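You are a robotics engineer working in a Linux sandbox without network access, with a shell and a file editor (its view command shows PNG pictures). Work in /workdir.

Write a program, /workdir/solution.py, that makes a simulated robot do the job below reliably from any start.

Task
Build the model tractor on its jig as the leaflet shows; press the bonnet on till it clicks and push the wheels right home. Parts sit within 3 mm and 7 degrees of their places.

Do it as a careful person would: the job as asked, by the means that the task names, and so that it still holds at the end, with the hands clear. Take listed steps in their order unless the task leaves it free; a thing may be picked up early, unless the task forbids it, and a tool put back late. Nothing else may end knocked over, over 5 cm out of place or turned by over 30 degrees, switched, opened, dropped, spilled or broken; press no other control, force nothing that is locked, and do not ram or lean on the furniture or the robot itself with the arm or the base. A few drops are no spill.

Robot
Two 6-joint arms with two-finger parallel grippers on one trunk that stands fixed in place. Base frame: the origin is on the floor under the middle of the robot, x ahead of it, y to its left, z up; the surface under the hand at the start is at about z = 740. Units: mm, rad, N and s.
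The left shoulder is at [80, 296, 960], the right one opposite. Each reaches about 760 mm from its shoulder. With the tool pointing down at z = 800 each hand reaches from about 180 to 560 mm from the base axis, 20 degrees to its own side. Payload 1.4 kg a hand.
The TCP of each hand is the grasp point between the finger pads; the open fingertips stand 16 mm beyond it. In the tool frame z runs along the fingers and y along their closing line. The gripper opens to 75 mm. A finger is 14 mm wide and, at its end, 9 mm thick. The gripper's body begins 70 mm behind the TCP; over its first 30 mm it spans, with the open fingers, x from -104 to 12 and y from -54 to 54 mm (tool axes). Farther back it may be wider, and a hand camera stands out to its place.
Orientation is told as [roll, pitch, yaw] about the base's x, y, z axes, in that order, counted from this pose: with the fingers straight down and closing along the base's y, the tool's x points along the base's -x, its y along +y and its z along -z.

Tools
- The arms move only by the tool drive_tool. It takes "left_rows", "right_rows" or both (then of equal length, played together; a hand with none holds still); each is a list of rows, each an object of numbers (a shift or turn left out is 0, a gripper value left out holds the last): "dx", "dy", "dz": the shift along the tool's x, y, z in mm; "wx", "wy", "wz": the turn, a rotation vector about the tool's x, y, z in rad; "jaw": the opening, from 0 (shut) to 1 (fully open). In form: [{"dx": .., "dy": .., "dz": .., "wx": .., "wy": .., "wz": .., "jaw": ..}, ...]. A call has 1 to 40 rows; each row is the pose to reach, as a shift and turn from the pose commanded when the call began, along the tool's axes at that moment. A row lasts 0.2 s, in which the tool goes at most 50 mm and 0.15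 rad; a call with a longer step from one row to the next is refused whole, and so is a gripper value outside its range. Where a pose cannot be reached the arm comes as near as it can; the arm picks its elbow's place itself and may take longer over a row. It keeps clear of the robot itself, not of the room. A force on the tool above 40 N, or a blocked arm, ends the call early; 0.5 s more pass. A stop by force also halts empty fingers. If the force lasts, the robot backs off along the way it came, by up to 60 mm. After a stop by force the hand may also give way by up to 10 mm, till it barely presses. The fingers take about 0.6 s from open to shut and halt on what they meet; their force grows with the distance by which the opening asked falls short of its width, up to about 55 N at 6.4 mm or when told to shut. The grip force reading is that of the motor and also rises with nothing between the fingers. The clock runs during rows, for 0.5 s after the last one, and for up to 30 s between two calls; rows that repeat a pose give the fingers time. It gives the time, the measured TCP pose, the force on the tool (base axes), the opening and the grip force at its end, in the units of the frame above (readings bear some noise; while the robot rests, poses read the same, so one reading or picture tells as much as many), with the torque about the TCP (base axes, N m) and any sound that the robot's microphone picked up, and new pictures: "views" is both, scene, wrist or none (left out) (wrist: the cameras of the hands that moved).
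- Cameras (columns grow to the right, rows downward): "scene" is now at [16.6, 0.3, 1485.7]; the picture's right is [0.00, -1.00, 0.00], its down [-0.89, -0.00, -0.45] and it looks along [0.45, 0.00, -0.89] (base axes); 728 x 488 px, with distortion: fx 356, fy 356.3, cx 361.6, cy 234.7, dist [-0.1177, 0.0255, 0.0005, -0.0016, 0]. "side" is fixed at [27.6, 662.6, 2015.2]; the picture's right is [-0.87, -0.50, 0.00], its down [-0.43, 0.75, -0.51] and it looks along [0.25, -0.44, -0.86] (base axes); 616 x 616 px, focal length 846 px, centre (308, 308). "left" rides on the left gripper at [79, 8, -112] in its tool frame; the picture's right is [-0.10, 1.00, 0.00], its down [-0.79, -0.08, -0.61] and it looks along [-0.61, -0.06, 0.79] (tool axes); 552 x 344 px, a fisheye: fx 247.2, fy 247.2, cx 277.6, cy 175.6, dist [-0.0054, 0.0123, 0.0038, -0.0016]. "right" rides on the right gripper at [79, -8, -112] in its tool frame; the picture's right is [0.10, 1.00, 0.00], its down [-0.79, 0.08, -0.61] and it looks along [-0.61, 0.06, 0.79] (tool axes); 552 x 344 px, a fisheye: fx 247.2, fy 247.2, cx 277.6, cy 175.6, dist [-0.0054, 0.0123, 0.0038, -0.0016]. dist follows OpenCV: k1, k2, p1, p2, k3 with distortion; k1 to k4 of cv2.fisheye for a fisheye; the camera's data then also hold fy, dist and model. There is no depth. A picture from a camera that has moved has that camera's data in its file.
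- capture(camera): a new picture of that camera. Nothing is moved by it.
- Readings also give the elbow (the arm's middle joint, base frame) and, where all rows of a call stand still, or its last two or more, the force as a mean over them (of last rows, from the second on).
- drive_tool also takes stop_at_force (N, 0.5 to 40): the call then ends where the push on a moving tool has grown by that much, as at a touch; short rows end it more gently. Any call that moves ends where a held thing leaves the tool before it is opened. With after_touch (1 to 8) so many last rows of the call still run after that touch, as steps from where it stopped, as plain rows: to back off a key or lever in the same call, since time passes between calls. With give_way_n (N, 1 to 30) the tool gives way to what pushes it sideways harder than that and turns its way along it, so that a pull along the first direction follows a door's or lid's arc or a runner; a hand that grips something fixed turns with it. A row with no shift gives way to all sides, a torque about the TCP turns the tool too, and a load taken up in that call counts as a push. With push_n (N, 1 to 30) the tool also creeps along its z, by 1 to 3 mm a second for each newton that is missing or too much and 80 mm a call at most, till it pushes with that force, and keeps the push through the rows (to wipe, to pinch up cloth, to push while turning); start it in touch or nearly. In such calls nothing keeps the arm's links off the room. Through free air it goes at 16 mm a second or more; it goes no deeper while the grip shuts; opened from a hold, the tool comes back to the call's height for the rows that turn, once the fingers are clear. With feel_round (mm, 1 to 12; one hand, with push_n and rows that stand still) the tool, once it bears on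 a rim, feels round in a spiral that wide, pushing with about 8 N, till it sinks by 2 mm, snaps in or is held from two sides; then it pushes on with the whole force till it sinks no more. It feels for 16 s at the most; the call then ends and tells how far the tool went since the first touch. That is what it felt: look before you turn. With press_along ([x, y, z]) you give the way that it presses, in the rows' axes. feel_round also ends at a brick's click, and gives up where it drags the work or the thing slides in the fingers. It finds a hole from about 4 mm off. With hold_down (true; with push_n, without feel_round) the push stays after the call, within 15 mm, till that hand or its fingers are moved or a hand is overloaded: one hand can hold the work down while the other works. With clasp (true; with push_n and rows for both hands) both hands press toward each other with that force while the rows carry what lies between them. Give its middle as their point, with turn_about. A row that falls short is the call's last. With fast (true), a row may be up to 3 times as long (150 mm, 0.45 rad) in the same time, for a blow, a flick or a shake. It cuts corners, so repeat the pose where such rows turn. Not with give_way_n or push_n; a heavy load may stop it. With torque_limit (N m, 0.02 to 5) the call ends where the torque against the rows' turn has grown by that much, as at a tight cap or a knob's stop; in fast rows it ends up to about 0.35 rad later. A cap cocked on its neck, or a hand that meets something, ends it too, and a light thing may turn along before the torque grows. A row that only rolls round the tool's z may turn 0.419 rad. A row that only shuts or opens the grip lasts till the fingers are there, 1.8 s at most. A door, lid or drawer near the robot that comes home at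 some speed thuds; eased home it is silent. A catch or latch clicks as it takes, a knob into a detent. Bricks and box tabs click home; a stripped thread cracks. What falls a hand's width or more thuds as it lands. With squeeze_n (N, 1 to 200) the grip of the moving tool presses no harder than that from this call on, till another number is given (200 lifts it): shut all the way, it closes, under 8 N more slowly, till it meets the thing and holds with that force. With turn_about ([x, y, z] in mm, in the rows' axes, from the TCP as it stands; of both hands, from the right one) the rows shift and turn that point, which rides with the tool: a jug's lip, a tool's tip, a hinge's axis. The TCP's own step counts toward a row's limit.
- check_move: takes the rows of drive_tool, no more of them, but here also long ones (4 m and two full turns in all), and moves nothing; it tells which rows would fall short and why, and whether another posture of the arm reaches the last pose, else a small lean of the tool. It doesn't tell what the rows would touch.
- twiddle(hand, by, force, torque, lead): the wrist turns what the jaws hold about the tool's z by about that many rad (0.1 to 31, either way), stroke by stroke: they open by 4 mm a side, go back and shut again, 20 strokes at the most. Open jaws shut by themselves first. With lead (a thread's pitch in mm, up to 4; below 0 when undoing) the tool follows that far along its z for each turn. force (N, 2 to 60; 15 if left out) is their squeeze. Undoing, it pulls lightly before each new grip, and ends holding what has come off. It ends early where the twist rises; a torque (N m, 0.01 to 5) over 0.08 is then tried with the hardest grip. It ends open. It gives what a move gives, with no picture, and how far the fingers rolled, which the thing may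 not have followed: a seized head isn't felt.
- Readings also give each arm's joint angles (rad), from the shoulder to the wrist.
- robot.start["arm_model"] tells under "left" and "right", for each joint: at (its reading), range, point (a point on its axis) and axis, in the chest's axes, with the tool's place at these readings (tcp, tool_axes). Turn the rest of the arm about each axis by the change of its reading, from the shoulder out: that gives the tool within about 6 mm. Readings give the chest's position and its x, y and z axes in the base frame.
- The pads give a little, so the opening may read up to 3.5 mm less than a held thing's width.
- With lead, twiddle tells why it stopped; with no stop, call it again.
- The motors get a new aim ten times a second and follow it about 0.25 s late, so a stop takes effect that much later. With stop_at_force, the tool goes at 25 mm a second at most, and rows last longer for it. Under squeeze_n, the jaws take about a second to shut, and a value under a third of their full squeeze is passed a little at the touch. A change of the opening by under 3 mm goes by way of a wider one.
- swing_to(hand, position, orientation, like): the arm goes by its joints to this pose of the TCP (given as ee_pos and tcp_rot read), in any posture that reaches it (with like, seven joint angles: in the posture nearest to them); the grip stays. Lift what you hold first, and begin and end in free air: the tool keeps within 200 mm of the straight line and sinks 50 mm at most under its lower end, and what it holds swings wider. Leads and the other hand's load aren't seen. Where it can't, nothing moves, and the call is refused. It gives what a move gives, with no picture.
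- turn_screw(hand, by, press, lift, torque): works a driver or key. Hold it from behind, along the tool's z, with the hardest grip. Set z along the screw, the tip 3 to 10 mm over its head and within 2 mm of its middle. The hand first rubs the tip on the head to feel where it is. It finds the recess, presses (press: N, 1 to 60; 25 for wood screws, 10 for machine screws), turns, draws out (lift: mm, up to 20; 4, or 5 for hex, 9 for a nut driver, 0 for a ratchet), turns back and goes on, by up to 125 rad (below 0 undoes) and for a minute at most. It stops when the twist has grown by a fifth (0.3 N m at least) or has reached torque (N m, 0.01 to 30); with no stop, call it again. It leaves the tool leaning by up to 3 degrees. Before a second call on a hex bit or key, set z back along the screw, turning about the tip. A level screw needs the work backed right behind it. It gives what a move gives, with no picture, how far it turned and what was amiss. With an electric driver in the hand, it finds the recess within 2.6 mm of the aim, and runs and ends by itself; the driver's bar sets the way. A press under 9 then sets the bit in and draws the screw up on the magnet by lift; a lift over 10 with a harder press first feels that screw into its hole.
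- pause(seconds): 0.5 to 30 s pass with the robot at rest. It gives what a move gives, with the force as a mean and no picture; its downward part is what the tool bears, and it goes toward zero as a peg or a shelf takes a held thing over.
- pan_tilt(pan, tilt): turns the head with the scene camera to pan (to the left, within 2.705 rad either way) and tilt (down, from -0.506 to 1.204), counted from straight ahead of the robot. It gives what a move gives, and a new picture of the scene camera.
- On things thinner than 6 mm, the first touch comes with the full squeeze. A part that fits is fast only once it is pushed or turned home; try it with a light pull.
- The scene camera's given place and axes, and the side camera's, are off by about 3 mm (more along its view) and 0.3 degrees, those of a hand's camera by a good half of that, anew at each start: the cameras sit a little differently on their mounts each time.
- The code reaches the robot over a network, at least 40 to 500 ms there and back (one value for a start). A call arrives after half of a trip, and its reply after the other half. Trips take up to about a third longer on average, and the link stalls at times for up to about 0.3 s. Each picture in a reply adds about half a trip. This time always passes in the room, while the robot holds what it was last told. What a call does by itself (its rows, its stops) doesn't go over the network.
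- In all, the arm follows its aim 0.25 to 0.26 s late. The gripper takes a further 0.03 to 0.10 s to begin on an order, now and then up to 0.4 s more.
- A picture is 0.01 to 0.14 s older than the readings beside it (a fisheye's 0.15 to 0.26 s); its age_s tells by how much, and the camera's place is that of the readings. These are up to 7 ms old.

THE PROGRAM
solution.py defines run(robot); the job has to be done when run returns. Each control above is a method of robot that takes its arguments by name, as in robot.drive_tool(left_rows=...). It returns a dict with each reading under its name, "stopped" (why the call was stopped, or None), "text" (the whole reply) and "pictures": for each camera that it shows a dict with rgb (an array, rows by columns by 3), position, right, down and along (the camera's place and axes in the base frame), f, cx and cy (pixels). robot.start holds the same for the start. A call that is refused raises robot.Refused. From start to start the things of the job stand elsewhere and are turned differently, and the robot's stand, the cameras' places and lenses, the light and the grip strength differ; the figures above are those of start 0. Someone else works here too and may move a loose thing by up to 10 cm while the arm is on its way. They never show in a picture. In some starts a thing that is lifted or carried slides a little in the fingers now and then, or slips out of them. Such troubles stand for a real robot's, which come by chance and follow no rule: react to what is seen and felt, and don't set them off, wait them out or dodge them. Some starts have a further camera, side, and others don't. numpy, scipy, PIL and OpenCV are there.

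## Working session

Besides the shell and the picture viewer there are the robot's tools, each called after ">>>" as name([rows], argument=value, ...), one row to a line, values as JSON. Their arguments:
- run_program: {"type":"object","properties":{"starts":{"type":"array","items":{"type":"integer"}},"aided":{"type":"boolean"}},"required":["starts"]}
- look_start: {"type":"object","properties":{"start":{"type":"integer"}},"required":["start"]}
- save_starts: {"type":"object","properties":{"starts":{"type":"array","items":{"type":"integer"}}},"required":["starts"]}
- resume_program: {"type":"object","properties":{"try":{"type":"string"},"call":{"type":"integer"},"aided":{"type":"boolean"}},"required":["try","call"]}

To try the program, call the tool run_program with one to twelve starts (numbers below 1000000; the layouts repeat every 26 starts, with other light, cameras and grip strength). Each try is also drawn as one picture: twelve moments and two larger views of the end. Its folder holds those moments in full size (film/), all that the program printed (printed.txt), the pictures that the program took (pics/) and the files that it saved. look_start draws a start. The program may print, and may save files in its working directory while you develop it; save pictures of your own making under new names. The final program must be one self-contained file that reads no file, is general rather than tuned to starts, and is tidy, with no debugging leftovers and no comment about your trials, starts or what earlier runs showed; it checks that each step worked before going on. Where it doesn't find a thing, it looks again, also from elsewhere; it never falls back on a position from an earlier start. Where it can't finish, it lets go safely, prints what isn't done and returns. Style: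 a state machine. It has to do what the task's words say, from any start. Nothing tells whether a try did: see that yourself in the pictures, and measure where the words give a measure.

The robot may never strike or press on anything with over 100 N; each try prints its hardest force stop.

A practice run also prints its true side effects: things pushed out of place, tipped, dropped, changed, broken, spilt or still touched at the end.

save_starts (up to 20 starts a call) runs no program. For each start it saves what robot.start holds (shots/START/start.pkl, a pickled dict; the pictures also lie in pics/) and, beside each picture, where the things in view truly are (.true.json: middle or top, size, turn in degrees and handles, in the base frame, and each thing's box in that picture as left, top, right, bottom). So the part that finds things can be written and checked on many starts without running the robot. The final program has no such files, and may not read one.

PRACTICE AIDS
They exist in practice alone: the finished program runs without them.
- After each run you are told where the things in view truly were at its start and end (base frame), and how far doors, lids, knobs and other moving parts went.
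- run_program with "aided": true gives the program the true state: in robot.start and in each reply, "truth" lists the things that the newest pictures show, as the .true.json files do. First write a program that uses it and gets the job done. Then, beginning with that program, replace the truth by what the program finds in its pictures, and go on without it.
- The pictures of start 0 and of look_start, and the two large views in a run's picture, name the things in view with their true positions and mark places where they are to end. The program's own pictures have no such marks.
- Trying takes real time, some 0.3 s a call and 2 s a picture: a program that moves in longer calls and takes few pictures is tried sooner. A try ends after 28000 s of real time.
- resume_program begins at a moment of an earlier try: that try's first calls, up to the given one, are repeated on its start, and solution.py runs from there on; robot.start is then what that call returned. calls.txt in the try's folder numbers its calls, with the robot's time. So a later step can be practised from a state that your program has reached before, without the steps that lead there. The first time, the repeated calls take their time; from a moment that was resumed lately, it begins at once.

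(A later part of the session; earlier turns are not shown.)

```bash
cd /workdir; cat src/60_arm* src/65_cell*
```

```text
# ----------------------------------------------------------------------------------------------
# One arm. Its joints are soft and have friction and backlash, so a command has to lead the wanted
# angle by a lag that depends on the way that the joint goes. "Links" are angles past the backlash.
# ----------------------------------------------------------------------------------------------
FULL_OPENING = 75.0
LEVERS = np.array([450, 450, 380, 230, 200, 110])


class Setback(Exception):
    """A step could not be done as planned."""


def effort(change):
    """About how far (mm) the hand sweeps in a change of the joint angles."""
    return size(change * LEVERS)


class Arm:
    FRICTION = np.array([9.0, 21.0, 16.0, 17.0, 15.0, 15.0]) * 1e-3
    SAG = np.array([0.0, -3.0, -5.0, 1.0, 0.0, 0.0]) * 1e-3
    STIFFNESS = np.array([80.0, 80.0, 80.0, 15.0, 6.0, 5.0]) * 1e3

    def __init__(self, start, side):
        self.side, self.sign = side, 1 if side == 'left' else -1
        self.chain = Chain(start, side)
        self.command = read_pose(start, side)
        self.mount = self.read_mount = inv(self.command) @ camera_pose(start['pictures'][side])
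        self.lens = Lens(start['pictures'][side])
        self.home = self.chain.ik(spin(EZ, 16 * self.sign, (300, 370 * self.sign, 1110)) @ spin(EY, -30) @ pose(R=TOOL_DOWN))[0]
        self.calibration = Calibration(self.chain, self.mount, pose())
        self.q = self.chain.ik(self.command)[0]
        self.slack, self.trail, self.letdowns, self.aim, self.retreat = np.zeros(6), [self.home], [], None, None
        self.lags = np.array([self.SAG, self.SAG + self.FRICTION, self.SAG - self.FRICTION])
        self.opening = start[side + '_gripper_width']

    @property
    def links(self):
        return self.q - self.calibration.backlash * self.slack

    @property
    def tool(self):
        return self.tool_at(self.links)

    def tool_at(self, links):
        return self.calibration.camera(links, 0)[0] @ inv(self.mount)

    def limbs(self, links, tools):
        """Balls that stand for the forearm and the wrist behind true tool poses."""
        read, axes, points = self.chain.frames(links)
        elbow, wrist, motor = points[..., 2, :], points[..., 3, :], points[..., 4, :] + 22 * axes[..., 4, :]
        return [(LIMB, tools @ inv(read) @ pose(p)) for p in [*np.linspace(elbow, wrist, 5), motor]]

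    def bodies(self, links=None, opening=None, finger=FINGER_HULL, palm=PALM_HULL):
        links = self.links if links is None else links
        tools = self.tool_at(links)
        return self.limbs(links, tools) + hand_bodies(tools, self.opening if opening is None else opening, finger, palm)

    def trunk_room(self, links, opening=None):
        """How much nearer the arm may come to the trunk, both as it reads and as it truly is."""
        read = self.chain.fk(links)
        pts = outline_points(self.limbs(links, read)[2:] + hand_bodies(read, self.opening if opening is None else opening))
        true = apply(inv(self.calibration.from_base) @ self.tool_at(links) @ inv(read), pts)
        return np.minimum(trunk_distance(pts) - 10, trunk_distance(true) - 2).min(-1)

    def links_for(self, tools, rounds=3):
        """Link angles for true tool poses in the board frame, and their margins (rad)."""
        links, margin = self.chain.ik(inv(self.calibration.from_base) @ tools)
        links, margin, tools = links.reshape(-1, 6), np.reshape(margin, -1), np.asarray(tools)
        near = np.nonzero(margin > -0.15)[0]
        for _ in range(rounds if len(near) else 0):
            error = self.chain.fk(links[near]) @ inv(self.tool_at(links[near]))
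            links[near], margin[near] = self.chain.ik(error @ tools.reshape(-1, 4, 4)[near])
        return links.reshape(tools.shape[:-2] + (6,)), margin.reshape(tools.shape[:-2])

    def dislike(self, tools):
        """A price for tool poses like those at which a step has failed."""
        return sum(2.5 * np.exp(-(distance / 40) ** 2 - (angle / 25) ** 2)
                   for distance, angle in (apart(tools, tool) for tool in self.letdowns))

    def read(self, reply, passed=()):
        """Takes in a reading; passed holds the link angles that the arm was led through."""
        q = self.chain.ik(read_pose(reply, self.side))[0]
        self.opening = reply[self.side + '_gripper_width']
        if len(passed):
            steps = np.diff([self.links, *passed], axis=0)
            for step in steps * (np.abs(steps) > 1e-3):
                self.slack = np.clip(self.slack + step / 0.006, -1, 1)
        self.q = q

    def lead(self, ways):
        """By how much the command has to lead joints that go up (1), down (-1) or stay (0)."""
        return self.lags[ways, np.arange(6)]

    def led(self, path):
        """Commands that lead the joints along a path of link angles."""
        ways = [np.zeros(6, int)]
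        for step in np.diff([self.links, *path], axis=0):
            ways.append(np.where(np.abs(step) > 3e-4, np.sign(step), ways[-1]).astype(int))
        return path + self.lead(np.array(ways[1:]))

    def learn_lags(self, ways):
        lag = self.chain.ik(self.command)[0] - self.links
        self.lags[ways, np.arange(6)] += 0.6 * np.clip(lag - self.lead(ways), -0.02, 0.02)

    def bearing(self, point, force):
        """What the commands need on top for the tool to press with a force (N) at a point."""
        _, axes, points = self.chain.frames(self.links)
        to_base = inv(self.calibration.from_base)
        return np.cross(axes, apply(to_base, point) - points) @ (to_base[:3, :3] @ force) / self.STIFFNESS


class Stroke:
    """A short straight move after a run-up of every joint. It ends alike each time, despite their friction."""

    RUN_UP = np.array([16.0, 25.0, 25.0, 30.0, 30.0, 30.0]) * 1e-3

    def __init__(self, arm, goal, way_out, length, room):
        """The run-up is shortened, or a joint that hardly moves gets it from the other side, where room asks for it."""
        line, margin = arm.links_for(shifted(goal, np.outer(np.linspace(length, 0, round(length / 5.3) + 1), way_out)))
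        if margin.min() < 0.015:
            raise Setback(f'the {arm.side} hand is at the end of its reach')
        moves = line[-1] - line[0]
        options = np.array(list(product((1, 0.6, 0.3), *[(1, -1)[:1 + idle] for idle in np.abs(moves) * LEVERS < 2.5])))
        shares, flips = options[:, :1], options[:, 1:]
        ways = np.where(flips * moves > 0, 1, -1)
        starts = line[-1] - ways * np.maximum(shares * self.RUN_UP, flips * np.abs(moves))
        rooms = room(np.vstack([starts, line[0]]), np.vstack([starts - ways * arm.FRICTION, line[0]]))
        best = np.argmin(np.maximum(min(rooms[-1], 8) - rooms[:-1], 0) ** 2 / 12 + 2 * (1 - shares[:, 0]) + 0.3 * (flips < 0).sum(1))
        line = np.where(flips[best] > 0, line, line[-1])
        self.arm, self.goal, self.ways, self.start = arm, goal, ways[best], line[0]
        self.path = np.vstack([line[0] + np.outer((1, 1, 0.6, 0.2), starts[best] - line[0]), line, line[-1], line[-1]])
        self.lags = arm.lead(np.outer([-1, -1] + [1] * (len(self.path) - 2), self.ways))

    def rows(self, aim):
        """Link angles and commands, first for the way back to the start, then for the stroke to end at the aim."""
        change = np.diff(self.arm.links_for(np.array([self.goal, aim]))[0], axis=0)
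        links, start = self.arm.links, self.start + change[0]
        back = np.linspace(links, start, 2 + int(apart(*self.arm.chain.fk([links, start]))[0] / 6))[1:]
        return np.vstack([back, self.path + change]), np.vstack([self.arm.led(back), self.path + self.lags + change])


def paced(arm, path, step):
    """Link angles for rows along a path, at most step mm (or a matching turn) each, slowing at the end."""
    path = np.array([arm.links, *path])
    path = np.vstack([np.linspace(a, b, 1 + int(np.abs(a - b).max() / 0.05), endpoint=False)
                      for a, b in zip(path, path[1:])] + [path[-1]])
    tools = arm.chain.fk(path)
    distance, angle = apart(tools[:-1], tools[1:])
    gone = np.r_[0, np.cumsum(np.maximum(distance, 6 * angle) / step + 1e-9)]
    share = np.linspace(0, 1, int(1.3 * gone[-1]) + 3)[1:]
    share = 0.4 * share + 0.6 * share ** 2 * (3 - 2 * share)
    return np.stack([np.interp(share * gone[-1], gone, column) for column in path.T], 1)


def as_rows(start, poses):
    steps = inv(start) @ np.array(poses)
    return [dict(zip(('dx', 'dy', 'dz', 'wx', 'wy', 'wz'), map(float, row)))
            for row in np.hstack([steps[:, :3, 3], turn_of(steps)])]


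def within_row_limits(start, poses):
    out = []
    for T in poses:
        d = gap(start, T)
        count = int(max(size(d[:3]) / 46, size(d[3:]) / 0.14)) + 1
        out += [nudged(start, d * (i + 1) / count) for i in range(count)]
        start = T
    return out
# ----------------------------------------------------------------------------------------------
# The robot among the things: moves that keep clear of them, and looks at them
# ----------------------------------------------------------------------------------------------
CHASSIS_LEEWAY = leeway((0.7, 0.7, 0.2), (0.15, 0.2, 0.4))


def between(A, B, step):
    """Poses on the straight way from A (left out) to B."""
    distance, angle = apart(A, B)
    count = int(max(distance, 3 * angle) / step) + 1
    return nudged(A, np.outer(np.arange(1, count + 1) / count, gap(A, B)))


class Cell:
    def __init__(self, robot):
        self.robot, self.random = robot, np.random.default_rng(1)
        self.arms = [Arm(robot.start, side) for side in ('left', 'right')]
        self.balances = {camera: np.ones(3) for camera in ('left', 'right', 'scene')}
        self.chassis = Thing('chassis', pose())
        self.things = [self.chassis] + [Thing(kind) for kind in MAIN_PAINTS for slot in SLOTS if slot.kind == kind]
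        self.views, self.head, self.sound_samples, self.latched = [], None, [], False
        self.set_board(pose((420, 0, 750)))

    def ask(self, control, **arguments):
        """Calls one of the robot's controls, and listens for the bonnet's catch."""
        reply = getattr(self.robot, control)(**arguments)
        for sound in re.findall(r'\b(?:snap|click|pop)', reply['text'].partition('heard')[2]):
            self.latched = sound != 'pop'
        return reply

    def set_board(self, board):
        self.board = board
        for arm in self.arms:
            arm.calibration.from_base = inv(board)

    def other(self, arm):
        return self.arms[arm is self.arms[0]]

    def thing(self, kind):
        return next(thing for thing in self.things if thing.kind == kind)

    def loose(self):
        return [thing for thing in self.things[1:] if not thing.slot and not thing.hand]

    def missing(self):
        return [thing for thing in self.loose() if thing.place is None]

    def held_by(self, arm):
        return next((thing for thing in self.things if thing.hand is arm), None)

    def slot_pose(self, slot):
        """Where a part belongs, and the way that it comes out."""
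        base = self.thing(slot.on).pose
        return base @ slot.place, base[:3, :3] @ slot.way_out

    def nearest_seat(self, slot, T):
        """Of the poses, all alike, in which a part sits in a slot: the one that is turned least from T."""
        seats = self.slot_pose(slot)[0] @ symmetries(slot.kind)
        return seats[apart(seats, T)[1].argmin()]

    def bodies(self, *left_out):
        return FIXTURES + [thing.body for thing in self.things if thing not in left_out and thing.pose is not None]

    def robot_bodies(self, *arms):
        return [body for arm in arms for body in arm.bodies(finger=FINGER, palm=PALM)]

    # -- room to move ---------------------------------------------------------------------------
    def obstacles(self, arm, more=()):
        """What an arm has to keep clear of; more holds bodies of the other arm as it will be later."""
        other = [*self.other(arm).bodies(), *more]
        return Obstacles([*self.bodies(self.held_by(arm)), *other]), Berth(other)

    def clearance(self, arm, links, obstacles, rough=False, opening=None):
        moving, held = arm.bodies(links, opening), self.held_by(arm)
        (things, other_arm), load = obstacles, [(held.shape, moving[-1][1] @ held.grip)] if held else []
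        pts = corners(moving + load)
        return np.minimum.reduce([ground_distance(pts).min(-1), furniture_distance(pts).min(-1),
                                  things.distance(moving + load, rough=rough), other_arm.distance(moving)])

    def vias(self, arm, ends):
        """Postures above and behind the ends of a move, toward home, and some at random."""
        tools = arm.tool_at(ends)
        near, margin = arm.links_for(np.concatenate([shifted(tools, EZ * d) for d in (25, 60, 110)]
                                                    + [backed(tools, d) for d in (30, 80, 150)]
                                                    + [shifted(tools, (d / 6, 0, d)) for d in (60, 130)]), 1)
        folded = [ends + share * (arm.home - ends) * (0, 1, 1, 1, 0, 0) for share in (0.15, 0.3, 0.6, 1.0)]
        drawn = ends[0] + self.random.random((30, 6)) * (ends[1] - ends[0])
        drawn += self.random.random((30, 1)) * (arm.home - drawn) + self.random.normal(0, 0.2, (30, 6))
        return np.clip(np.vstack([near[margin > 0.04], *folded, arm.home, *arm.trail, drawn]),
                       arm.chain.lo + 0.04, arm.chain.hi - 0.04)

    def route(self, arm, goal, opening=None):
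        """Link angles to pass on a clear way to the goal, or None."""
        ends, obstacles = np.array([arm.links, goal]), self.obstacles(arm)
        room, trunk_room = self.clearance(arm, ends, obstacles, False, opening) * 0.8 - 1.5, arm.trunk_room(ends, opening) - 1

        def clear(links, rough):
            gone = effort(links[:, None] - ends)
            good = self.clearance(arm, links, obstacles, rough, opening) >= np.minimum((room + gone / 6).min(1), FIELD_RANGE - 2)
            return good & (arm.trunk_room(links, opening) >= np.minimum((trunk_room + gone / 25).min(1), 14))

        @lru_cache(None)
        def passable(a, b):
            links = np.linspace(nodes[a], nodes[b], 2 + int(lengths[a, b] / 14))
            return clear(links[1::2], True).all() and clear(links, False).all()

        vias = self.vias(arm, ends)
        nodes = np.vstack([ends, vias[clear(vias, True)]])
        lengths = effort(nodes[:, None] - nodes) + 20
        for _ in range(70):
            onward, path = shortest_path(lengths, indices=1, return_predecessors=True)[1], [0]
            if onward[0] < 0:
                break
            while path[-1] != 1:
                path.append(onward[path[-1]])
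            blocked = next((edge for edge in zip(path, path[1:]) if not passable(*sorted(edge))), None)
            if blocked is None:
                return list(nodes[path[1:]])
            lengths[blocked] = lengths[blocked[::-1]] = np.inf
        return None

    # -- moves ----------------------------------------------------------------------------------
    def drive(self, arm, commands, passed=(), opening=None):
        """Plays commanded poses; passed holds the link angles that they are to bring about."""
        commands = within_row_limits(arm.command, commands)
        while commands:
            now, commands = commands[:40], commands[40:]
            rows = as_rows(arm.command, now)
            if opening is not None:
                rows[0]['jaw'] = float(np.clip(opening / FULL_OPENING, 0, 1))
            order = {arm.side + '_rows': rows}
            if len(rows) > 2 and 'fall short' in self.ask('check_move', **order)['text']:
                note('  SHORT', self.robot.last['text'].split('(', 1)[1][:110])
                raise Setback(f'the {arm.side} arm cannot go that way')
            reply = self.ask('drive_tool', **order)
            arm.command = now[-1]
            for each in self.arms:
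                each.read(reply, passed if each is arm and not commands and not reply['stopped'] else ())
            if reply['stopped']:
                arm.command = read_pose(reply, arm.side)
                if 'left the tool' in reply['stopped'] and self.held_by(arm):
                    self.held_by(arm).drop()
                raise Setback(f"the {arm.side} hand was {reply['stopped']}")
            if 'out of reach' in reply['text']:
                arm.command = read_pose(reply, arm.side)
                raise Setback(f'the {arm.side} hand has fallen short')
        return reply

    def follow(self, arm, path, step, rest=2, opening=None):
        path = paced(arm, path, step)
        commands = arm.chain.fk(arm.led(path))
        return self.drive(arm, [*commands] + [commands[-1]] * rest, path, opening)

    def travel(self, arm, goal, opening=None, way=None):
        way = way or self.route(arm, goal, opening) or self.route(arm, goal, opening) or self.route(arm, goal, opening)
        if way is None:
            raise Setback(f'the {arm.side} hand has no clear way')
        arm.trail, arm.retreat = arm.trail[-10:] + [arm.links, *way[:-1]], None
        self.follow(arm, way, 32, opening=opening)

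    def slide(self, arm, tool, step=7):
        """A straight move of the tool."""
        links, margin = arm.links_for(between(arm.tool, tool, 6))
        if margin.min() < 0.01:
            raise Setback(f'the {arm.side} hand is at the end of its reach')
        return self.follow(arm, links, step)

    def stroke(self, arm, goal, way_out, length, deeper=0.0):
        """A stroke whose run-up has room, also when it is aimed deeper than the goal."""
        obstacles = self.obstacles(arm)
        onward = np.diff(arm.links_for(shifted(goal, np.outer((0, -deeper), way_out)))[0], axis=0)

        def room(links, commands):
            return np.minimum.reduce([self.clearance(arm, links, obstacles), arm.trunk_room(commands) + 8,
                                      self.clearance(arm, links + onward, obstacles)])

        return Stroke(arm, goal, way_out, length, room)

    def strike(self, stroke, aim):
        path, commands = stroke.rows(aim)
        return self.drive(stroke.arm, stroke.arm.chain.fk(commands), path)

    def press(self, arm, tool, point, force):
        """A straight move of the tool, at whose end it presses with a force."""
        path = paced(arm, arm.links_for(between(arm.tool, tool, 6))[0], 5)
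        path = np.vstack([path, [path[-1]] * 5])
        share = np.clip(np.arange(len(path)) - len(path) + 7, 0, 4) / 4
        return self.drive(arm, arm.chain.fk(arm.led(path) + np.outer(share, arm.bearing(point, force))), path)

    def wiggle(self, arm, tool, way_out):
        """Leans toward poses round one that lies beyond what the tool touches, so that a lead-in can draw a part in."""
        rounds = swung(way_out, np.arange(12) * np.pi / 3, unit(np.cross(way_out, EY))) * np.linspace(1.0, 2.2, 12)[:, None]
        links = arm.links_for(shifted(tool, np.vstack([rounds, (0, 0, 0)])))[0]
        commands = links + arm.lead(np.where(links > arm.links, 1, -1))
        return self.drive(arm, arm.chain.fk(np.repeat(commands, 2, 0)))

    def ease(self, arm):
        """Takes the load off the joints."""
        now, slack = arm.chain.ik(arm.command)[0], arm.links + arm.SAG
        return self.drive(arm, arm.chain.fk(np.linspace(now, slack, 3)[1:]))

    def set_jaws(self, arm, opening):
        return self.drive(arm, [arm.command], opening=opening)

    def park(self, *arms):
        """Takes arms home, in an order that leaves each a way."""
        arms = [arm for arm in arms if effort(arm.links - arm.home) > 30]
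        while arms:
            arm, way = next(((arm, way) for arm in arms for way in [self.route(arm, arm.home)] if way), (arms[0], None))
            if way is None:
                self.slide(arm, shifted(arm.tool, 30 * EZ))
            self.travel(arm, arm.home, way=way)
            arms.remove(arm)

    # -- looks ----------------------------------------------------------------------------------
    def look(self, arm):
        picture = self.ask('capture', camera=arm.side)['pictures'][arm.side]
        calibration = arm.calibration
        arm.q = arm.chain.ik(camera_pose(picture) @ inv(arm.read_mount))[0]
        guess, spread = calibration.camera(arm.q, arm.slack)[0], calibration.spread(arm.q, arm.slack)
        located = locate_camera(picture['rgb'], Lens(picture), guess, spread)
        if located:
            calibration.learn(arm.q, arm.slack, *located)
        view = self.view(arm.side, picture, calibration.camera(arm.q, arm.slack)[0], 1.0 if located else 0.3)
        self.views = self.views[-39:] + [view]
        return view

    def view(self, camera, picture, cam, trust):
        self.balances[camera] = white_balance(picture['rgb'], self.balances[camera])
        return View(picture, cam, self.robot_bodies(*self.arms), self.balances[camera], trust)

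    def follow_base(self, base, views):
        """Measures the chassis, or a part that carries another; what is fitted goes along with the chassis."""
        guess, prior = (pose(), CHASSIS_LEEWAY) if base is self.chassis else (base.place, leeway(0.5, 0.4))
        fit = fit_edges(base.shape, guess, views, self.bodies(base), prior)
        change = fit.pose @ inv(base.place)
        for thing in self.things:
            if thing is base or (thing.slot and base is self.chassis):
                thing.place = rigid(change @ thing.place)
        return fit.share if fit.length > 12 else FAIR_SHARE

    def viewpoints(self, arm, target, near, far, count=2500):
        """Link angles and camera poses, at random, that show a point above the fingers."""
        draw = self.random.uniform
        toward = apply(self.board, target) - arm.chain.points[0]
        R = (spin(EZ, np.degrees(np.arctan2(toward[1], toward[0])) + draw(-20, 20, count))
             @ spin(EY, draw(-65, 10, count)) @ spin(EX, draw(-50, 50, count)) @ spin(EZ, draw(-115, 115, count)))
        cams = inv(self.board) @ R @ pose(R=TOOL_DOWN) @ arm.mount
        rays = arm.lens.rays(np.stack([draw(100, 455, count), draw(50, 120, count)], 1))
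        cams[:, :3, 3] = target - (cams[:, :3, :3] @ rays[..., None])[..., 0] * draw(near, far, (count, 1))
        tools = cams @ inv(arm.mount)
        lowest = 35 if len(arm.calibration.samples) > 1 else 140
        good = (arm.chain.ik(self.board @ tools)[1] > 0.15) & (tools[:, 2, 3] > lowest) & (cams[:, 2, 3] > 70)
        if not good.any():
            return np.zeros((0, 6)), cams[good]
        links, margin = arm.links_for(tools[good], 1)
        return links[margin > 0.1], cams[good][margin > 0.1]

    def go_to_see(self, arms, pts, hidden_by, price, near=150, far=270, keep_off=()):
        """Takes one of the arms to where some points show best; price rates the directions of view."""
        target, choices = pts.mean(0), []
        for arm in arms:
            links, cams = self.viewpoints(arm, target, near, far)
            sight = target - cams[:, :3, 3]
            marks = in_frame(arm.lens, apply(inv(cams), MAT_MARKS), 10)
            mat = (marks[1] & (marks[0][..., 1] < 170) & (size(MAT_MARKS - cams[:, None, :3, 3]) < 380)).sum(1)
            costs = (price(unit(sight)) + size(sight) / 100 + effort(links - arm.links) / 1200
                     + np.maximum(12 - mat, 0) / 4)
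            best, obstacles = np.argsort(costs), self.obstacles(arm, keep_off)
            for rough, kept in ((True, 40), (False, 25)):
                best = best[self.clearance(arm, links[best], obstacles, rough) > 18][:kept] if len(best) else best
            best = best[arm.trunk_room(links[best]) > 15] if len(best) else best
            bodies = hidden_by + self.robot_bodies(self.other(arm))
            for i in best:
                d = pts - cams[i, :3, 3]
                own = hand_bodies(cams[i] @ inv(arm.mount), arm.opening, FINGER, PALM)
                shown = in_frame(arm.lens, apply(inv(cams[i]), pts), 12)[1]
                shown &= reach_along(bodies + own, cams[i, :3, 3], unit(d)) > size(d) - 1
                choices.append((costs[i] + 4 * (1 - shown.mean()), arm, links[i]))
        for _, arm, links in sorted(choices, key=lambda choice: choice[0])[:8]:
            way = self.route(arm, links)
            if way:
                self.travel(arm, links, way=way)
                return arm
        raise Setback('no hand can look there')

    def look_from_head(self):
        picture = self.ask('capture', camera='scene')['pictures']['scene']
        board = find_board(picture, self.board[2, 3])
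        guess = inv(self.board if board is None else board) @ camera_pose(picture)
        located = locate_head(picture, guess)
        if located is not None:
            self.follow_board(located)
        return self.view('scene', picture, guess if located is None else located, 0.3)

    def follow_board(self, head):
        """Notices from the head's pose in the board frame whether the board has slid, and allows for it."""
        if self.head is None:
            self.head = head
        slide = gap(pose(), head @ inv(self.head)) * (1, 1, 0, 0, 0, 1)
        note('  board', slide[:2], '%.2f' % np.degrees(slide[5]))
        if size(slide[:2]) + 150 * abs(slide[5]) > 1.5:
            self.head, slide = head, nudged(pose(), slide)
            self.set_board(self.board @ inv(slide))
            for arm, samples in zip(self.arms, self.sound_samples):
                if samples:
                    arm.calibration.refit([(q, slack, slide @ cam, weight) for q, slack, cam, weight in samples])
        self.sound_samples = [arm.calibration.samples for arm in self.arms]
```

```bash
cd /workdir; cat src/70_plan* src/80_hands*
```

```text
# ----------------------------------------------------------------------------------------------
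# Grasps, and the order of grasps that takes a part from where it is to its slot
# ----------------------------------------------------------------------------------------------
def roof_pinch(degrees, x, line, width, price):
    """A pinch on a mudguard's roof, at some angle from its top."""
    R = spin(EX, degrees)[:3, :3]
    return R @ (x, 0, 48.4 if line is EZ else 45) - 9 * EZ, R @ line, width, price


# Where the pads may meet a part: the point between them, the closing line, the width, and a price.
PINCHES = {
    'engine': [((0, 0, 18), EX, 21.8, 0), ((0, 10, 18), EX, 21.8, 0.3), ((0, 0, 14), EY, 47.6, 0.2),
               ((0, 0, 15.1), EZ, 30.2, 0.4)],
    'radiator': [((0, 0, 29), EX, 23.8, 0), ((0, 0, 31), EY, 11.7, 0.2), ((0, 0, 20), EX, 23.8, 0.2),
                 ((0, 0, 9), EY, 11.7, 0.4)],
    'bonnet': [((0, y, 11), EX, 36.2, abs(y) / 50) for y in (0, -18, 18)],
    'exhaust': [((0, 0, 27), EX, 11.6, 0), ((0, 0, 17), EX, 11.6, 0.4)],
    'seat': [((0, -7, 23), EX, 27.1, 0), ((0, -11.5, 31), EY, 4.8, 0.8), ((0, -1, 19), EY, 25.4, 1.0),
             ((0, -11.5, 31), EX, 26.6, 0.8), ((0, 0, 7), EX, 13.7, 0.3), ((0, 0, 7), EY, 13.7, 0.3)],
    'steering wheel': [((0, 0, 9.7), swung(EZ, deg(a), EX), 33.8, 0) for a in (0, 15, 30, 45)],
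    'mudguard': [((7.4, 0, 28), EY, 63.8, 0), ((12, 0, 28), EY, 63.8, 0.3), ((0, 0, 10), EX, 3.6, 0.3)]
    + [roof_pinch(a, 7.4, EX, 18.4, 0.2 + abs(a) / 60) for a in (0, -25, 25)]
    + [roof_pinch(a, 11, EZ, 3.0, 0.4) for a in range(-33, 34, 11)],
    'front wheel': [((0, 0, 0), EY, 47.0, 0), ((0, 0, 16), EX, 11.9, 0.2)],
    'rear wheel': [((0, 0, 32), EX, 20.5, 0), ((0, 0, 35.5), EX, 20.5, 0.5), ((0, 0, 37.5), EX, 20.5, 1.0)],
}
BACK_OFF = 42.0
LIFT, HOVERS = 25.0, (21.0, 17.0, 13.0)
SPARE_TO_TAKE, SPARE_TO_LEAVE = 14.0, 8.0
REGRASP_PRICE = 3.0
LEANS = pose(9 * EZ) @ spin(EX, np.array([0, -9, 9, -18, 18])) @ pose(-9 * EZ)


def open_for(width, spare=SPARE_TO_TAKE):
    return np.minimum(width + spare, FULL_OPENING)


@lru_cache
def grasps(kind):
    """Tool poses in the part's frame that hold it, with their widths and prices."""
    rows = []
    for point, line, width, price in PINCHES[kind]:
        for fingers in swung(line, deg(np.arange(0, 360, 10)), unit(np.cross(line, EY if abs(line[0]) > 0.99 else EX))):
            for y in (line, -line):
                R = np.stack([np.cross(y, fingers), y, fingers], 1)
                rows += [(pose(point - depth * fingers, R), width, price + extra) for depth, extra in ((6, 0), (11, 0.4))]
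    tools, widths, prices = map(np.array, zip(*rows))
    part = Obstacles([(SHAPES[kind], pose())])
    good = np.ones(len(tools), bool)
    for back, opening, room in ((0, widths + 1, -1.2), (2, open_for(widths), 2.5), (BACK_OFF, 0, 3)):
        good &= part.distance(hand_bodies(backed(tools, back), opening), 6.0) > room
    return SimpleNamespace(tools=tools[good], widths=widths[good], prices=prices[good])


def backed(tools, distance=BACK_OFF):
    return tools @ pose(-distance * EZ)


def shortfall(value, good, least):
    return np.where(value < least, np.inf, (np.maximum(good - value, 0) / (good - least)) ** 2)


class Choices:
    """What each grasp costs an arm with a part at some sites, for each turn that leaves the part as it is
    and each lean of the hand that the closing fingers would even out.

    The prices begin as lower bounds; the room round the hand is checked only at sites that are asked about."""

    def __init__(self, cell, arm, thing, sites, some, way_out, spare, overshoot, leans):
        self.cell, self.arm, self.obstacles = cell, arm, Obstacles(cell.bodies(thing))
        self.way_out, self.way_on = way_out, -overshoot * unit(way_out)
        turns = symmetries(thing.kind)
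        self.places, self.leans = sites[:, None] @ np.tile(turns, (len(leans), 1, 1)), np.repeat(leans, len(turns), 0)
        self.some, self.openings = some, open_for(some.widths, spare)
        self.prices = np.full(self.places.shape[:2] + some.widths.shape, np.inf)
        which = np.nonzero(self.places[:, :, 2, :3] @ some.tools[:, :3, 2].T < 0.2)
        tools = self.tools(*which)
        near = arm.chain.ik(cell.board @ tools)[1] > 0
        which, tools = tuple(index[near] for index in which), tools[near]
        if len(tools):
            ground = ground_distance(corners(hand_bodies(tools, self.openings[which[2]], FINGER, PALM))).min(-1)
            uneven = np.abs(self.leans[which[1], 1, 2]) * (some.widths[which[2]] + 15)
            self.prices[which] = (shortfall(ground, 3.0, -0.5) + 3 * shortfall(-uneven, 0, -9) ** 0.5
                                  + 0.8 * np.maximum(tools[:, 2, 2] + 0.7, 0) + arm.dislike(tools))
        self.exact, self.least = np.isinf(self.prices), self.prices.min(1)

    def tools(self, site, turns, grasp):
        return self.places[site, turns] @ self.some.tools[grasp] @ self.leans[turns]

    def step(self, kind, site, grasp):
        best = self.prices[site, :, grasp].argmin()
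        return SimpleNamespace(kind=kind, arm=self.arm, place=self.places[site, best], lean=self.leans[best],
                               grasp=self.some.tools[grasp], width=self.some.widths[grasp])

    def check(self, site):
        """Makes the least prices at a site exact; tells whether any was not."""
        prices, exact = self.prices[site], self.exact[site]
        for rounds in count():
            which = np.nonzero(~exact[prices.argmin(0), np.arange(prices.shape[1])])[0]
            if len(which) == 0:
                self.least[site] = prices.min(0)
                return rounds > 0
            turns = prices[:, which].argmin(0)
            tools, openings = self.tools(site, turns, which), self.openings[which]
            ends = np.stack([tools, backed(tools), shifted(tools, self.way_out), shifted(tools, self.way_on)])
            links, margin = self.arm.links_for(ends, 1)
            bulk = corners(self.arm.limbs(links[:3], ends[:3]) + [(PALM_HULL, ends[:3])])
            whole = np.concatenate([bulk, corners(hand_bodies(ends[:3], openings)[:2])], -2)
            grace = 1.5 * np.isinf(self.some.prices[which])
            extra = shortfall(margin.min(0) + grace / 75, 0.2, 0.05)
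            extra += shortfall(ground_distance(bulk).min((0, 2)) + grace, 15, 5)
            extra += shortfall(furniture_distance(whole).min((0, 2)) + grace, 25, 1)
            extra += shortfall(self.arm.trunk_room(links[[1, 2]], openings).min(0) + 2 * grace, 30, 6)
            for passed in (tools, backed(tools, BACK_OFF / 2), backed(tools), shifted(tools, self.way_out)):
                good = np.isfinite(extra)
                room = self.obstacles.distance(hand_bodies(passed[good], openings[good]), 9.0)
                extra[good] += shortfall(room + grace[good], 9.0, 0.5) / 2
            prices[turns, which] += extra
            exact[turns, which] = True


class Meetings:
    """What it costs to pass a part in the air from each grasp of one arm to each grasp of the other."""

    def __init__(self, cell, giver, thing, some):
        self.cell, self.giver, self.taker, self.some = cell, giver, cell.other(giver), some
        turns = symmetries(thing.kind)
        self.turns = turns[::max(1, len(turns) // 16)]
        self.onward = (self.turns[:, None] @ some.tools).reshape(-1, 4, 4)
        facing = (some.tools[:, :3, 2] @ self.onward[:, :3, 2].T).astype(np.float32)
        self.prices = REGRASP_PRICE + shortfall(-facing, 0.0, -0.5).astype(np.float32)
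        self.exact, self.spots = np.isinf(self.prices), {}

    @cached_property
    def held_out(self):
        """Tool poses (base frame) in which the giver can hold a part out between the arms."""
        draw, n = self.cell.random.uniform, 4000
        tools = pose(np.stack([draw(300, 430, n), draw(-90, 90, n), draw(930, 1030, n)], 1),
                     Rotation.random(n, random_state=1).as_matrix())
        tools = tools[(self.giver.chain.ik(tools)[1] > 0.25) & (tools[:, 2, 2] < 0.2)][:250]
        return tools[self.prices_for(self.giver, tools) < 1]

    def prices_for(self, arm, tools):
        margin = np.minimum(*(arm.chain.ik(T)[1] for T in (tools, backed(tools, 50))))
        prices = shortfall(margin, 0.3, 0.1) + 0.5 * np.maximum(tools[..., 2, 2] + 0.5, 0)
        good = np.isfinite(prices)
        if good.any():
            tools = inv(self.cell.board) @ tools[good]
            pts = corners([(PALM_HULL, tools), (PALM_HULL, backed(tools, 50))])
            room = np.minimum(furniture_distance(pts), trunk_distance(apply(self.cell.board, pts)) - 20)
            prices[good] += shortfall(room.min(-1), 40, 20) + shortfall(pts[..., 2].min(-1), 150, 125) + arm.dislike(tools)
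        return prices

    def check(self, gives, takes):
        """Makes the prices of these pairs of grasps exact."""
        widths = self.some.widths
        for give in np.unique(gives):
            some = takes[gives == give]
            tools, openings = inv(self.some.tools[give]) @ self.onward[some], open_for(widths[some % len(widths)])
            extra = np.zeros(len(some))
            for opening, ours, theirs in ((widths[give], 0, 0), (widths[give], 0, 15), (open_for(widths[give]), 0, 0),
                                          (open_for(widths[give]), 15, 0)):
                good, hand = np.isfinite(extra), Obstacles(hand_bodies(backed(pose(), ours), opening))
                near = hand.distance(hand_bodies(backed(tools[good], theirs), openings[good]), 10.0)
                extra[good] += shortfall(near, 10.0, 4.0) / 3
            for i in np.nonzero(np.isfinite(extra))[0]:
                prices = self.prices_for(self.taker, self.held_out @ tools[i])
                extra[i] += prices.min()
                self.spots[give, some[i]] = inv(self.cell.board) @ self.held_out[prices.argmin()]
            self.prices[give, some] += extra
            self.exact[give, some] = True


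def resting_sites(cell, thing, least_steadiness):
    """Poses in which a part can be set down at free spots of the mat, and a price for each."""
    shape, spots = thing.shape, np.mgrid[-85:110:15, -265:270:15, 15:16].reshape(3, -1).T.astype(float)
    room = np.min([other.outside(apply(inv(T), spots)) for other, T in cell.bodies(thing)], 0)
    room = np.minimum(room - shape.radius, 60) * (beyond_mat(spots) < -shape.radius - 3)
    spots = [spots[np.argmax(room - size(spots[:, :2] - wish) / 6)] for wish in ((-40, 210), (-80, 0), (20, -150))]
    sites, prices = zip(*[(pose(spot) @ T @ pose(R=R) @ pose(-shape.middle), 10 / steadiness) for spot in spots
                          for steadiness, R in rests(thing.kind) if steadiness > least_steadiness for T in turns_about(EZ, 8)])
    return set_down(shape, np.array(sites)), np.array(prices)


def grasp_held(thing):
    return SimpleNamespace(tools=inv(thing.grip)[None], widths=np.array([thing.width]), prices=np.array([np.inf]))


def easiest_take(cell, thing, way_out):
    """The step that gets a part into a hand most easily, or None."""
    some, options = grasps(thing.kind), []
    for arm in cell.arms:
        choices = Choices(cell, arm, thing, thing.place[None], some, way_out, SPARE_TO_TAKE, 3, LEANS[:1])
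        choices.check(0)
        prices = choices.least[0] + some.prices
        options.append((prices.min(), choices.step('take', 0, prices.argmin())))
    price, step = min(options, key=lambda option: option[0])
    return step if np.isfinite(price) else None


def easiest_rest(cell, thing):
    """The step that sets a held part down most easily, or None."""
    sites, prices = resting_sites(cell, thing, 3)
    choices = Choices(cell, thing.hand, thing, sites, grasp_held(thing), EZ * LIFT, SPARE_TO_TAKE, 3, LEANS[:1])
    for site in range(len(sites)):
        choices.check(site)
    prices = prices + choices.least[:, 0]
    return choices.step('put_down', prices.argmin(), 0) if np.isfinite(prices.min()) else None


class Plan:
    """The cheapest way for a part into a slot, by at most two changes of grasp; step is what to do first."""

    def __init__(self, cell, thing, slot):
        self.cell, self.thing, self.some = cell, thing, grasps(thing.kind)
        if thing.hand:
            self.some = SimpleNamespace(**{key: np.concatenate([held, getattr(self.some, key)])
                                           for key, held in vars(grasp_held(thing)).items()})
        place, way_out = cell.slot_pose(slot)
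        self.fits = self.choices(place[None], way_out * (slot.depth + min(HOVERS)), SPARE_TO_LEAVE, 8)
        self.entry = np.full((2, len(self.some.tools)), np.inf)
        if thing.hand:
            self.entry[cell.arms.index(thing.hand), 0] = 0
        else:
            self.picks = self.choices(thing.place[None], leans=LEANS[:1] if thing.kind in HOLDERS else LEANS)
            for a, choices in enumerate(self.picks):
                choices.check(0)
                self.entry[a] = choices.least[0] + self.some.prices
        for choices in self.fits:
            choices.check(0)
        self.price, self.step = self.solve(0)
        for _ in range(300 if self.price > REGRASP_PRICE + 0.5 and np.isfinite(self.entry).any() else 0):
            solved = self.solve(2)
            if solved:
                self.price, self.step = solved
                break

    def choices(self, sites, way_out=EZ * LIFT, spare=SPARE_TO_TAKE, overshoot=8.0, leans=LEANS[:1]):
        return [Choices(self.cell, arm, self.thing, sites, self.some, way_out, spare, overshoot, leans)
                for arm in self.cell.arms]

    @cached_property
    def meetings(self):
        return [Meetings(self.cell, arm, self.thing, self.some) for arm in self.cell.arms]

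    @cached_property
    def stations(self):
        """The choices at free spots of the mat, with the part set down in each way; and each such site's price."""
        if self.thing.kind in HOLDERS:
            return self.choices(pose(1000 * EZ)[None]), np.array([np.inf])
        sites, prices = resting_sites(self.cell, self.thing, 9)
        return self.choices(sites), prices + REGRASP_PRICE

    def solve(self, changes):
        """The price and the first step; None if a lower bound on the way had to be made exact."""
        arms, some = self.cell.arms, self.some
        values, options = [np.array([choices.least[0] for choices in self.fits])], []
        for _ in range(changes):
            (stations, site_prices), onward = self.stations, values[-1] + some.prices
            from_site = site_prices + np.min([(stations[a].least + onward[a]).min(1) for a in (0, 1)], 0)
            by_site = [choices.least + from_site[:, None] for choices in stations]
            by_hand = [meetings.prices + np.tile(onward[1 - a], len(meetings.turns)).astype(np.float32)
                       for a, meetings in enumerate(self.meetings)]
            options.append((by_site, by_hand))
            values.append(np.array([np.minimum.reduce([values[0][a], by_site[a].min(0), by_hand[a].min(1)]) for a in (0, 1)]))
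        entry, price, steps = self.entry, (self.entry + values[-1]).min(), []
        while np.isfinite(price):
            a, g = np.unravel_index((entry + values[-1]).argmin(), entry.shape)
            if not steps and not self.thing.hand:
                steps.append(self.picks[a].step('take', 0, g))
            if values[0][a, g] <= values.pop()[a, g] if len(values) > 1 else True:
                steps.append(self.fits[a].step('insert', 0, g))
                note('  plan %.1f' % price, *[f'{step.kind}/{step.arm.side}' for step in steps])
                return price, steps[0]
            by_site, by_hand = options.pop()
            if by_site[a][:, g].min() <= by_hand[a][g].min():
                stations, site = self.stations[0], by_site[a][:, g].argmin()
                if any([choices.check(site) for choices in stations]):
                    return None
                steps.append(stations[a].step('put_down', site, g))
                entry = np.array([choices.least[site] + some.prices for choices in stations])
            else:
                meetings, taken = self.meetings[a], by_hand[a][g].argmin()
                if not meetings.exact[g, taken]:
                    totals = np.where(meetings.exact, np.inf, by_hand[a] + entry[a][:, None].astype(np.float32))
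                    rows = np.argsort(totals.min(1))[:4]
                    best = np.argsort(totals[rows], 1)[:, :50]
                    finite = np.isfinite(np.take_along_axis(totals[rows], best, 1))
                    meetings.check(rows[np.nonzero(finite)[0]], best[finite])
                    return None
                steps.append(SimpleNamespace(kind='hand_over', arm=arms[a], tool=meetings.spots[g, taken], lean=pose(),
                                             grasp=meetings.onward[taken], width=some.widths[taken % len(some.widths)]))
                entry = np.full(entry.shape, np.inf)
                entry[1 - a, taken % len(some.widths)] = 0
        return np.inf, None
# ----------------------------------------------------------------------------------------------
# What the hands do with a part
# ----------------------------------------------------------------------------------------------
def held_leeway(arm, shift):
    """A held part can only slide and turn between the pads."""
    R = np.kron(np.eye(2), arm.tool[:3, :3])
    return R @ leeway((shift, 0.5, shift), (0.4, 1.5 * shift, 0.4)) @ R.T


class Hands:
    def __init__(self, cell):
        self.cell = cell

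    def reach(self, arm, tool, way_out, length, within=2.0):
        """Brings the tool to a pose in free air."""
        stroke, aim = self.cell.stroke(arm, tool, way_out, length), tool
        for attempt in range(3):
            self.cell.strike(stroke, aim)
            miss = gap(arm.tool, tool)
            note('  reach', miss[:3], np.degrees(miss[3:]))
            if attempt == 0 and size(miss[:3]) < 3 * within:
                arm.learn_lags(stroke.ways)
            if size(miss[:3]) < within:
                return
            aim = nudged(aim, miss * min(1, 3 * within / size(miss[:3])))
        if size(miss[:3]) > 2 * within:
            raise Setback(f'the {arm.side} hand does not get to its place')

    def grasp(self, arm, thing, step, doubt):
        """Closes a hand on a part, after a last look at it; gives the part's pose in the tool's frame."""
        cell, grasp, width = self.cell, step.grasp, step.width
        arm.aim = thing.pose @ grasp @ step.lean
        cell.travel(arm, arm.links_for(backed(arm.aim))[0], open_for(width))
        fit = fit_edges(thing.shape, thing.pose, [cell.look(arm)], cell.bodies(thing), doubt)
        note('  refit', show(fit.pose, thing.pose), '%.2f %.0f' % (fit.share, fit.length), cell.robot.file)
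        if fit.share < FAIR_SHARE and fit.length > 12:
            thing.examined = False
            raise Setback(f'the {thing.kind} is not where it was')
        tool = fit.pose @ grasp @ step.lean
        thing.place, thing.examined = fit.pose, False
        arm.retreat = SimpleNamespace(tool=backed(tool), opening=open_for(width))
        self.reach(arm, tool, -tool[:3, 2], BACK_OFF)
        cell.set_jaws(arm, 0)
        note('  width %.1f of %.1f' % (arm.opening, width), show(arm.tool, tool))
        if not width - 4.5 < arm.opening < width + 2:
            raise Setback(f'the {arm.side} hand has not got the {thing.kind} as meant')
        meant = inv(arm.tool) @ tool
        return nudged(meant, np.r_[0, -meant[1, 3], 0, np.cross(meant[:3, 1], EY)]) @ inv(grasp)

    def grip(self, thing, step):
        self.cell.park(self.cell.other(step.arm))
        thing.place = step.place
        thing.hold(step.arm, self.grasp(step.arm, thing, step, leeway(0.7, 1)), step.width)

    def take(self, thing, step):
        cell, arm = self.cell, step.arm
        self.grip(thing, step)
        arm.retreat.tool = shifted(arm.tool, EZ * LIFT)
        cell.slide(arm, arm.retreat.tool)
        self.check_grip(thing)

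    def hand_over(self, thing, step):
        cell, giver, taker = self.cell, step.arm, self.cell.other(step.arm)
        cell.park(taker)
        giver.aim = step.tool
        cell.travel(giver, giver.links_for(step.tool)[0])
        self.check_grip(thing)
        grip = self.grasp(taker, thing, step, leeway(2.5, 1))
        opening = open_for(thing.width)
        thing.hold(taker, grip, step.width)
        taker.retreat = None
        cell.set_jaws(giver, opening)
        cell.slide(giver, backed(giver.tool, 45))
        self.check_grip(thing)

    def put_down(self, thing, place):
        cell, arm = self.cell, thing.hand
        cell.park(cell.other(arm))
        arm.aim = place @ inv(thing.grip)
        cell.travel(arm, arm.links_for(shifted(arm.aim, EZ * LIFT))[0])
        self.check_grip(thing)
        tool = place @ inv(thing.grip)
        cell.press(arm, tool, thing.middle, -1.0 * EZ)
        note('  down', show(arm.tool, tool))
        self.let_go(thing)

    def let_go(self, thing):
        """Opens the fingers and draws them back, so wide and along such a line as leaves them the most room."""
        cell, arm = self.cell, thing.hand
        cell.ease(arm)
        thing.place, thing.hand = thing.pose, None
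        spares, slants = np.array(list(product((SPARE_TO_LEAVE, 13, 19, 26), (0, -0.35, 0.35, -0.8, 0.8)))).T
        openings, steps = open_for(thing.width, spares), np.linspace(0, BACK_OFF, 8)
        tools = arm.tool @ pose(unit(np.outer(slants, EX) - EZ)[:, None] * steps[:, None])
        links, margin = arm.links_for(tools)
        room = cell.clearance(arm, links.reshape(-1, 6), cell.obstacles(arm), False, np.repeat(openings, len(steps)))
        room = np.minimum(room.reshape(margin.shape), arm.trunk_room(links[:, -1], openings)[:, None] + 3 + BACK_OFF - steps)
        best = np.argmin(np.exp(-room / 3).sum(1) + 0.1 * np.abs(slants) + 10 * (margin.min(1) < 0.02))
        note('  leaves', spares[best], slants[best], room[best])
        arm.retreat = SimpleNamespace(tool=tools[best, -1], opening=openings[best])
        self.draw_back(arm)

    def draw_back(self, arm):
        retreat, arm.retreat = arm.retreat, None
        if not self.cell.held_by(arm):
            self.cell.set_jaws(arm, retreat.opening)
        self.cell.slide(arm, retreat.tool)

    def withdraw(self, arm):
        """After a setback: takes a hand back into free air, and notes the pose that let it down."""
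        held = self.cell.held_by(arm)
        if held and arm.opening < held.width - 6:
            held.drop()
        if arm.aim is not None:
            arm.letdowns.append(arm.aim)
            arm.aim = None
        if arm.retreat:
            self.draw_back(arm)

    def measure_grip(self, thing, views, wide):
        """Finds how a held part lies between the fingers; gives the share of its edges that were found."""
        arm, others = thing.hand, self.cell.bodies(thing)
        prior = held_leeway(arm, 0.5 if not wide else 1.3 if len(views) == 1 else 2.0)
        last = arm.tool @ nudged(thing.first_grip, gap(thing.first_grip, thing.grip) * (1, 0.6, 1, 0.6, 1, 0.6))
        down = unit(np.cross(arm.tool[:3, 1], np.cross(-EZ + 0.05 * arm.tool[:3, 2], arm.tool[:3, 1])))
        guesses = [last]
        if wide:
            guesses += [*shifted(last, np.outer((3.5, 7), down)), arm.tool @ thing.first_grip]
        fits = [fit_edges(thing.shape, guess, views, others, prior) for guess in guesses]
        fit = max(fits, key=lambda fit: fit.share - size(gap(thing.pose, fit.pose)[:3]) / 150)
        if wide:
            note('  grip', show(fit.pose, thing.pose), np.array([f.share for f in fits]) * 100, '%.0f' % fit.length, self.cell.robot.file)
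        if fit.share >= FAIR_SHARE:
            thing.grip = inv(arm.tool) @ fit.pose
        return fit.share if fit.length > 12 else FAIR_SHARE

    def finds_grip(self, thing):
        """Looks for a held part that may have turned and slid far between the pads."""
        arm, others = thing.hand, self.cell.bodies(thing)
        views, pads = [self.cell.look(arm)], arm.tool @ pose(9 * EZ)
        if self.measure_grip(thing, views, True) > FAIR_SHARE + 0.1:
            return True
        guesses = [pads @ spin(axis, angle) @ inv(pads) @ thing.pose
                   for axis, angles in ((EY, range(-30, 31, 10)), (EX, (-8, 8)), (EZ, (-8, 8))) for angle in angles]
        fit = max((fit_edges(thing.shape, guess, views, others, leeway(3, 4)) for guess in guesses), key=lambda fit: fit.share)
        note('  finds', show(fit.pose, thing.pose), '%.2f %.0f' % (fit.share, fit.length), self.cell.robot.file)
        if fit.share > FAIR_SHARE + 0.08:
            thing.hold(arm, inv(arm.tool) @ fit.pose, thing.width)
        return fit.share > FAIR_SHARE + 0.08

    def check_grip(self, thing):
        if self.measure_grip(thing, [self.cell.look(thing.hand)], True) < FAIR_SHARE:
            raise Setback(f'the {thing.kind} is not in the hand as it should be')
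```

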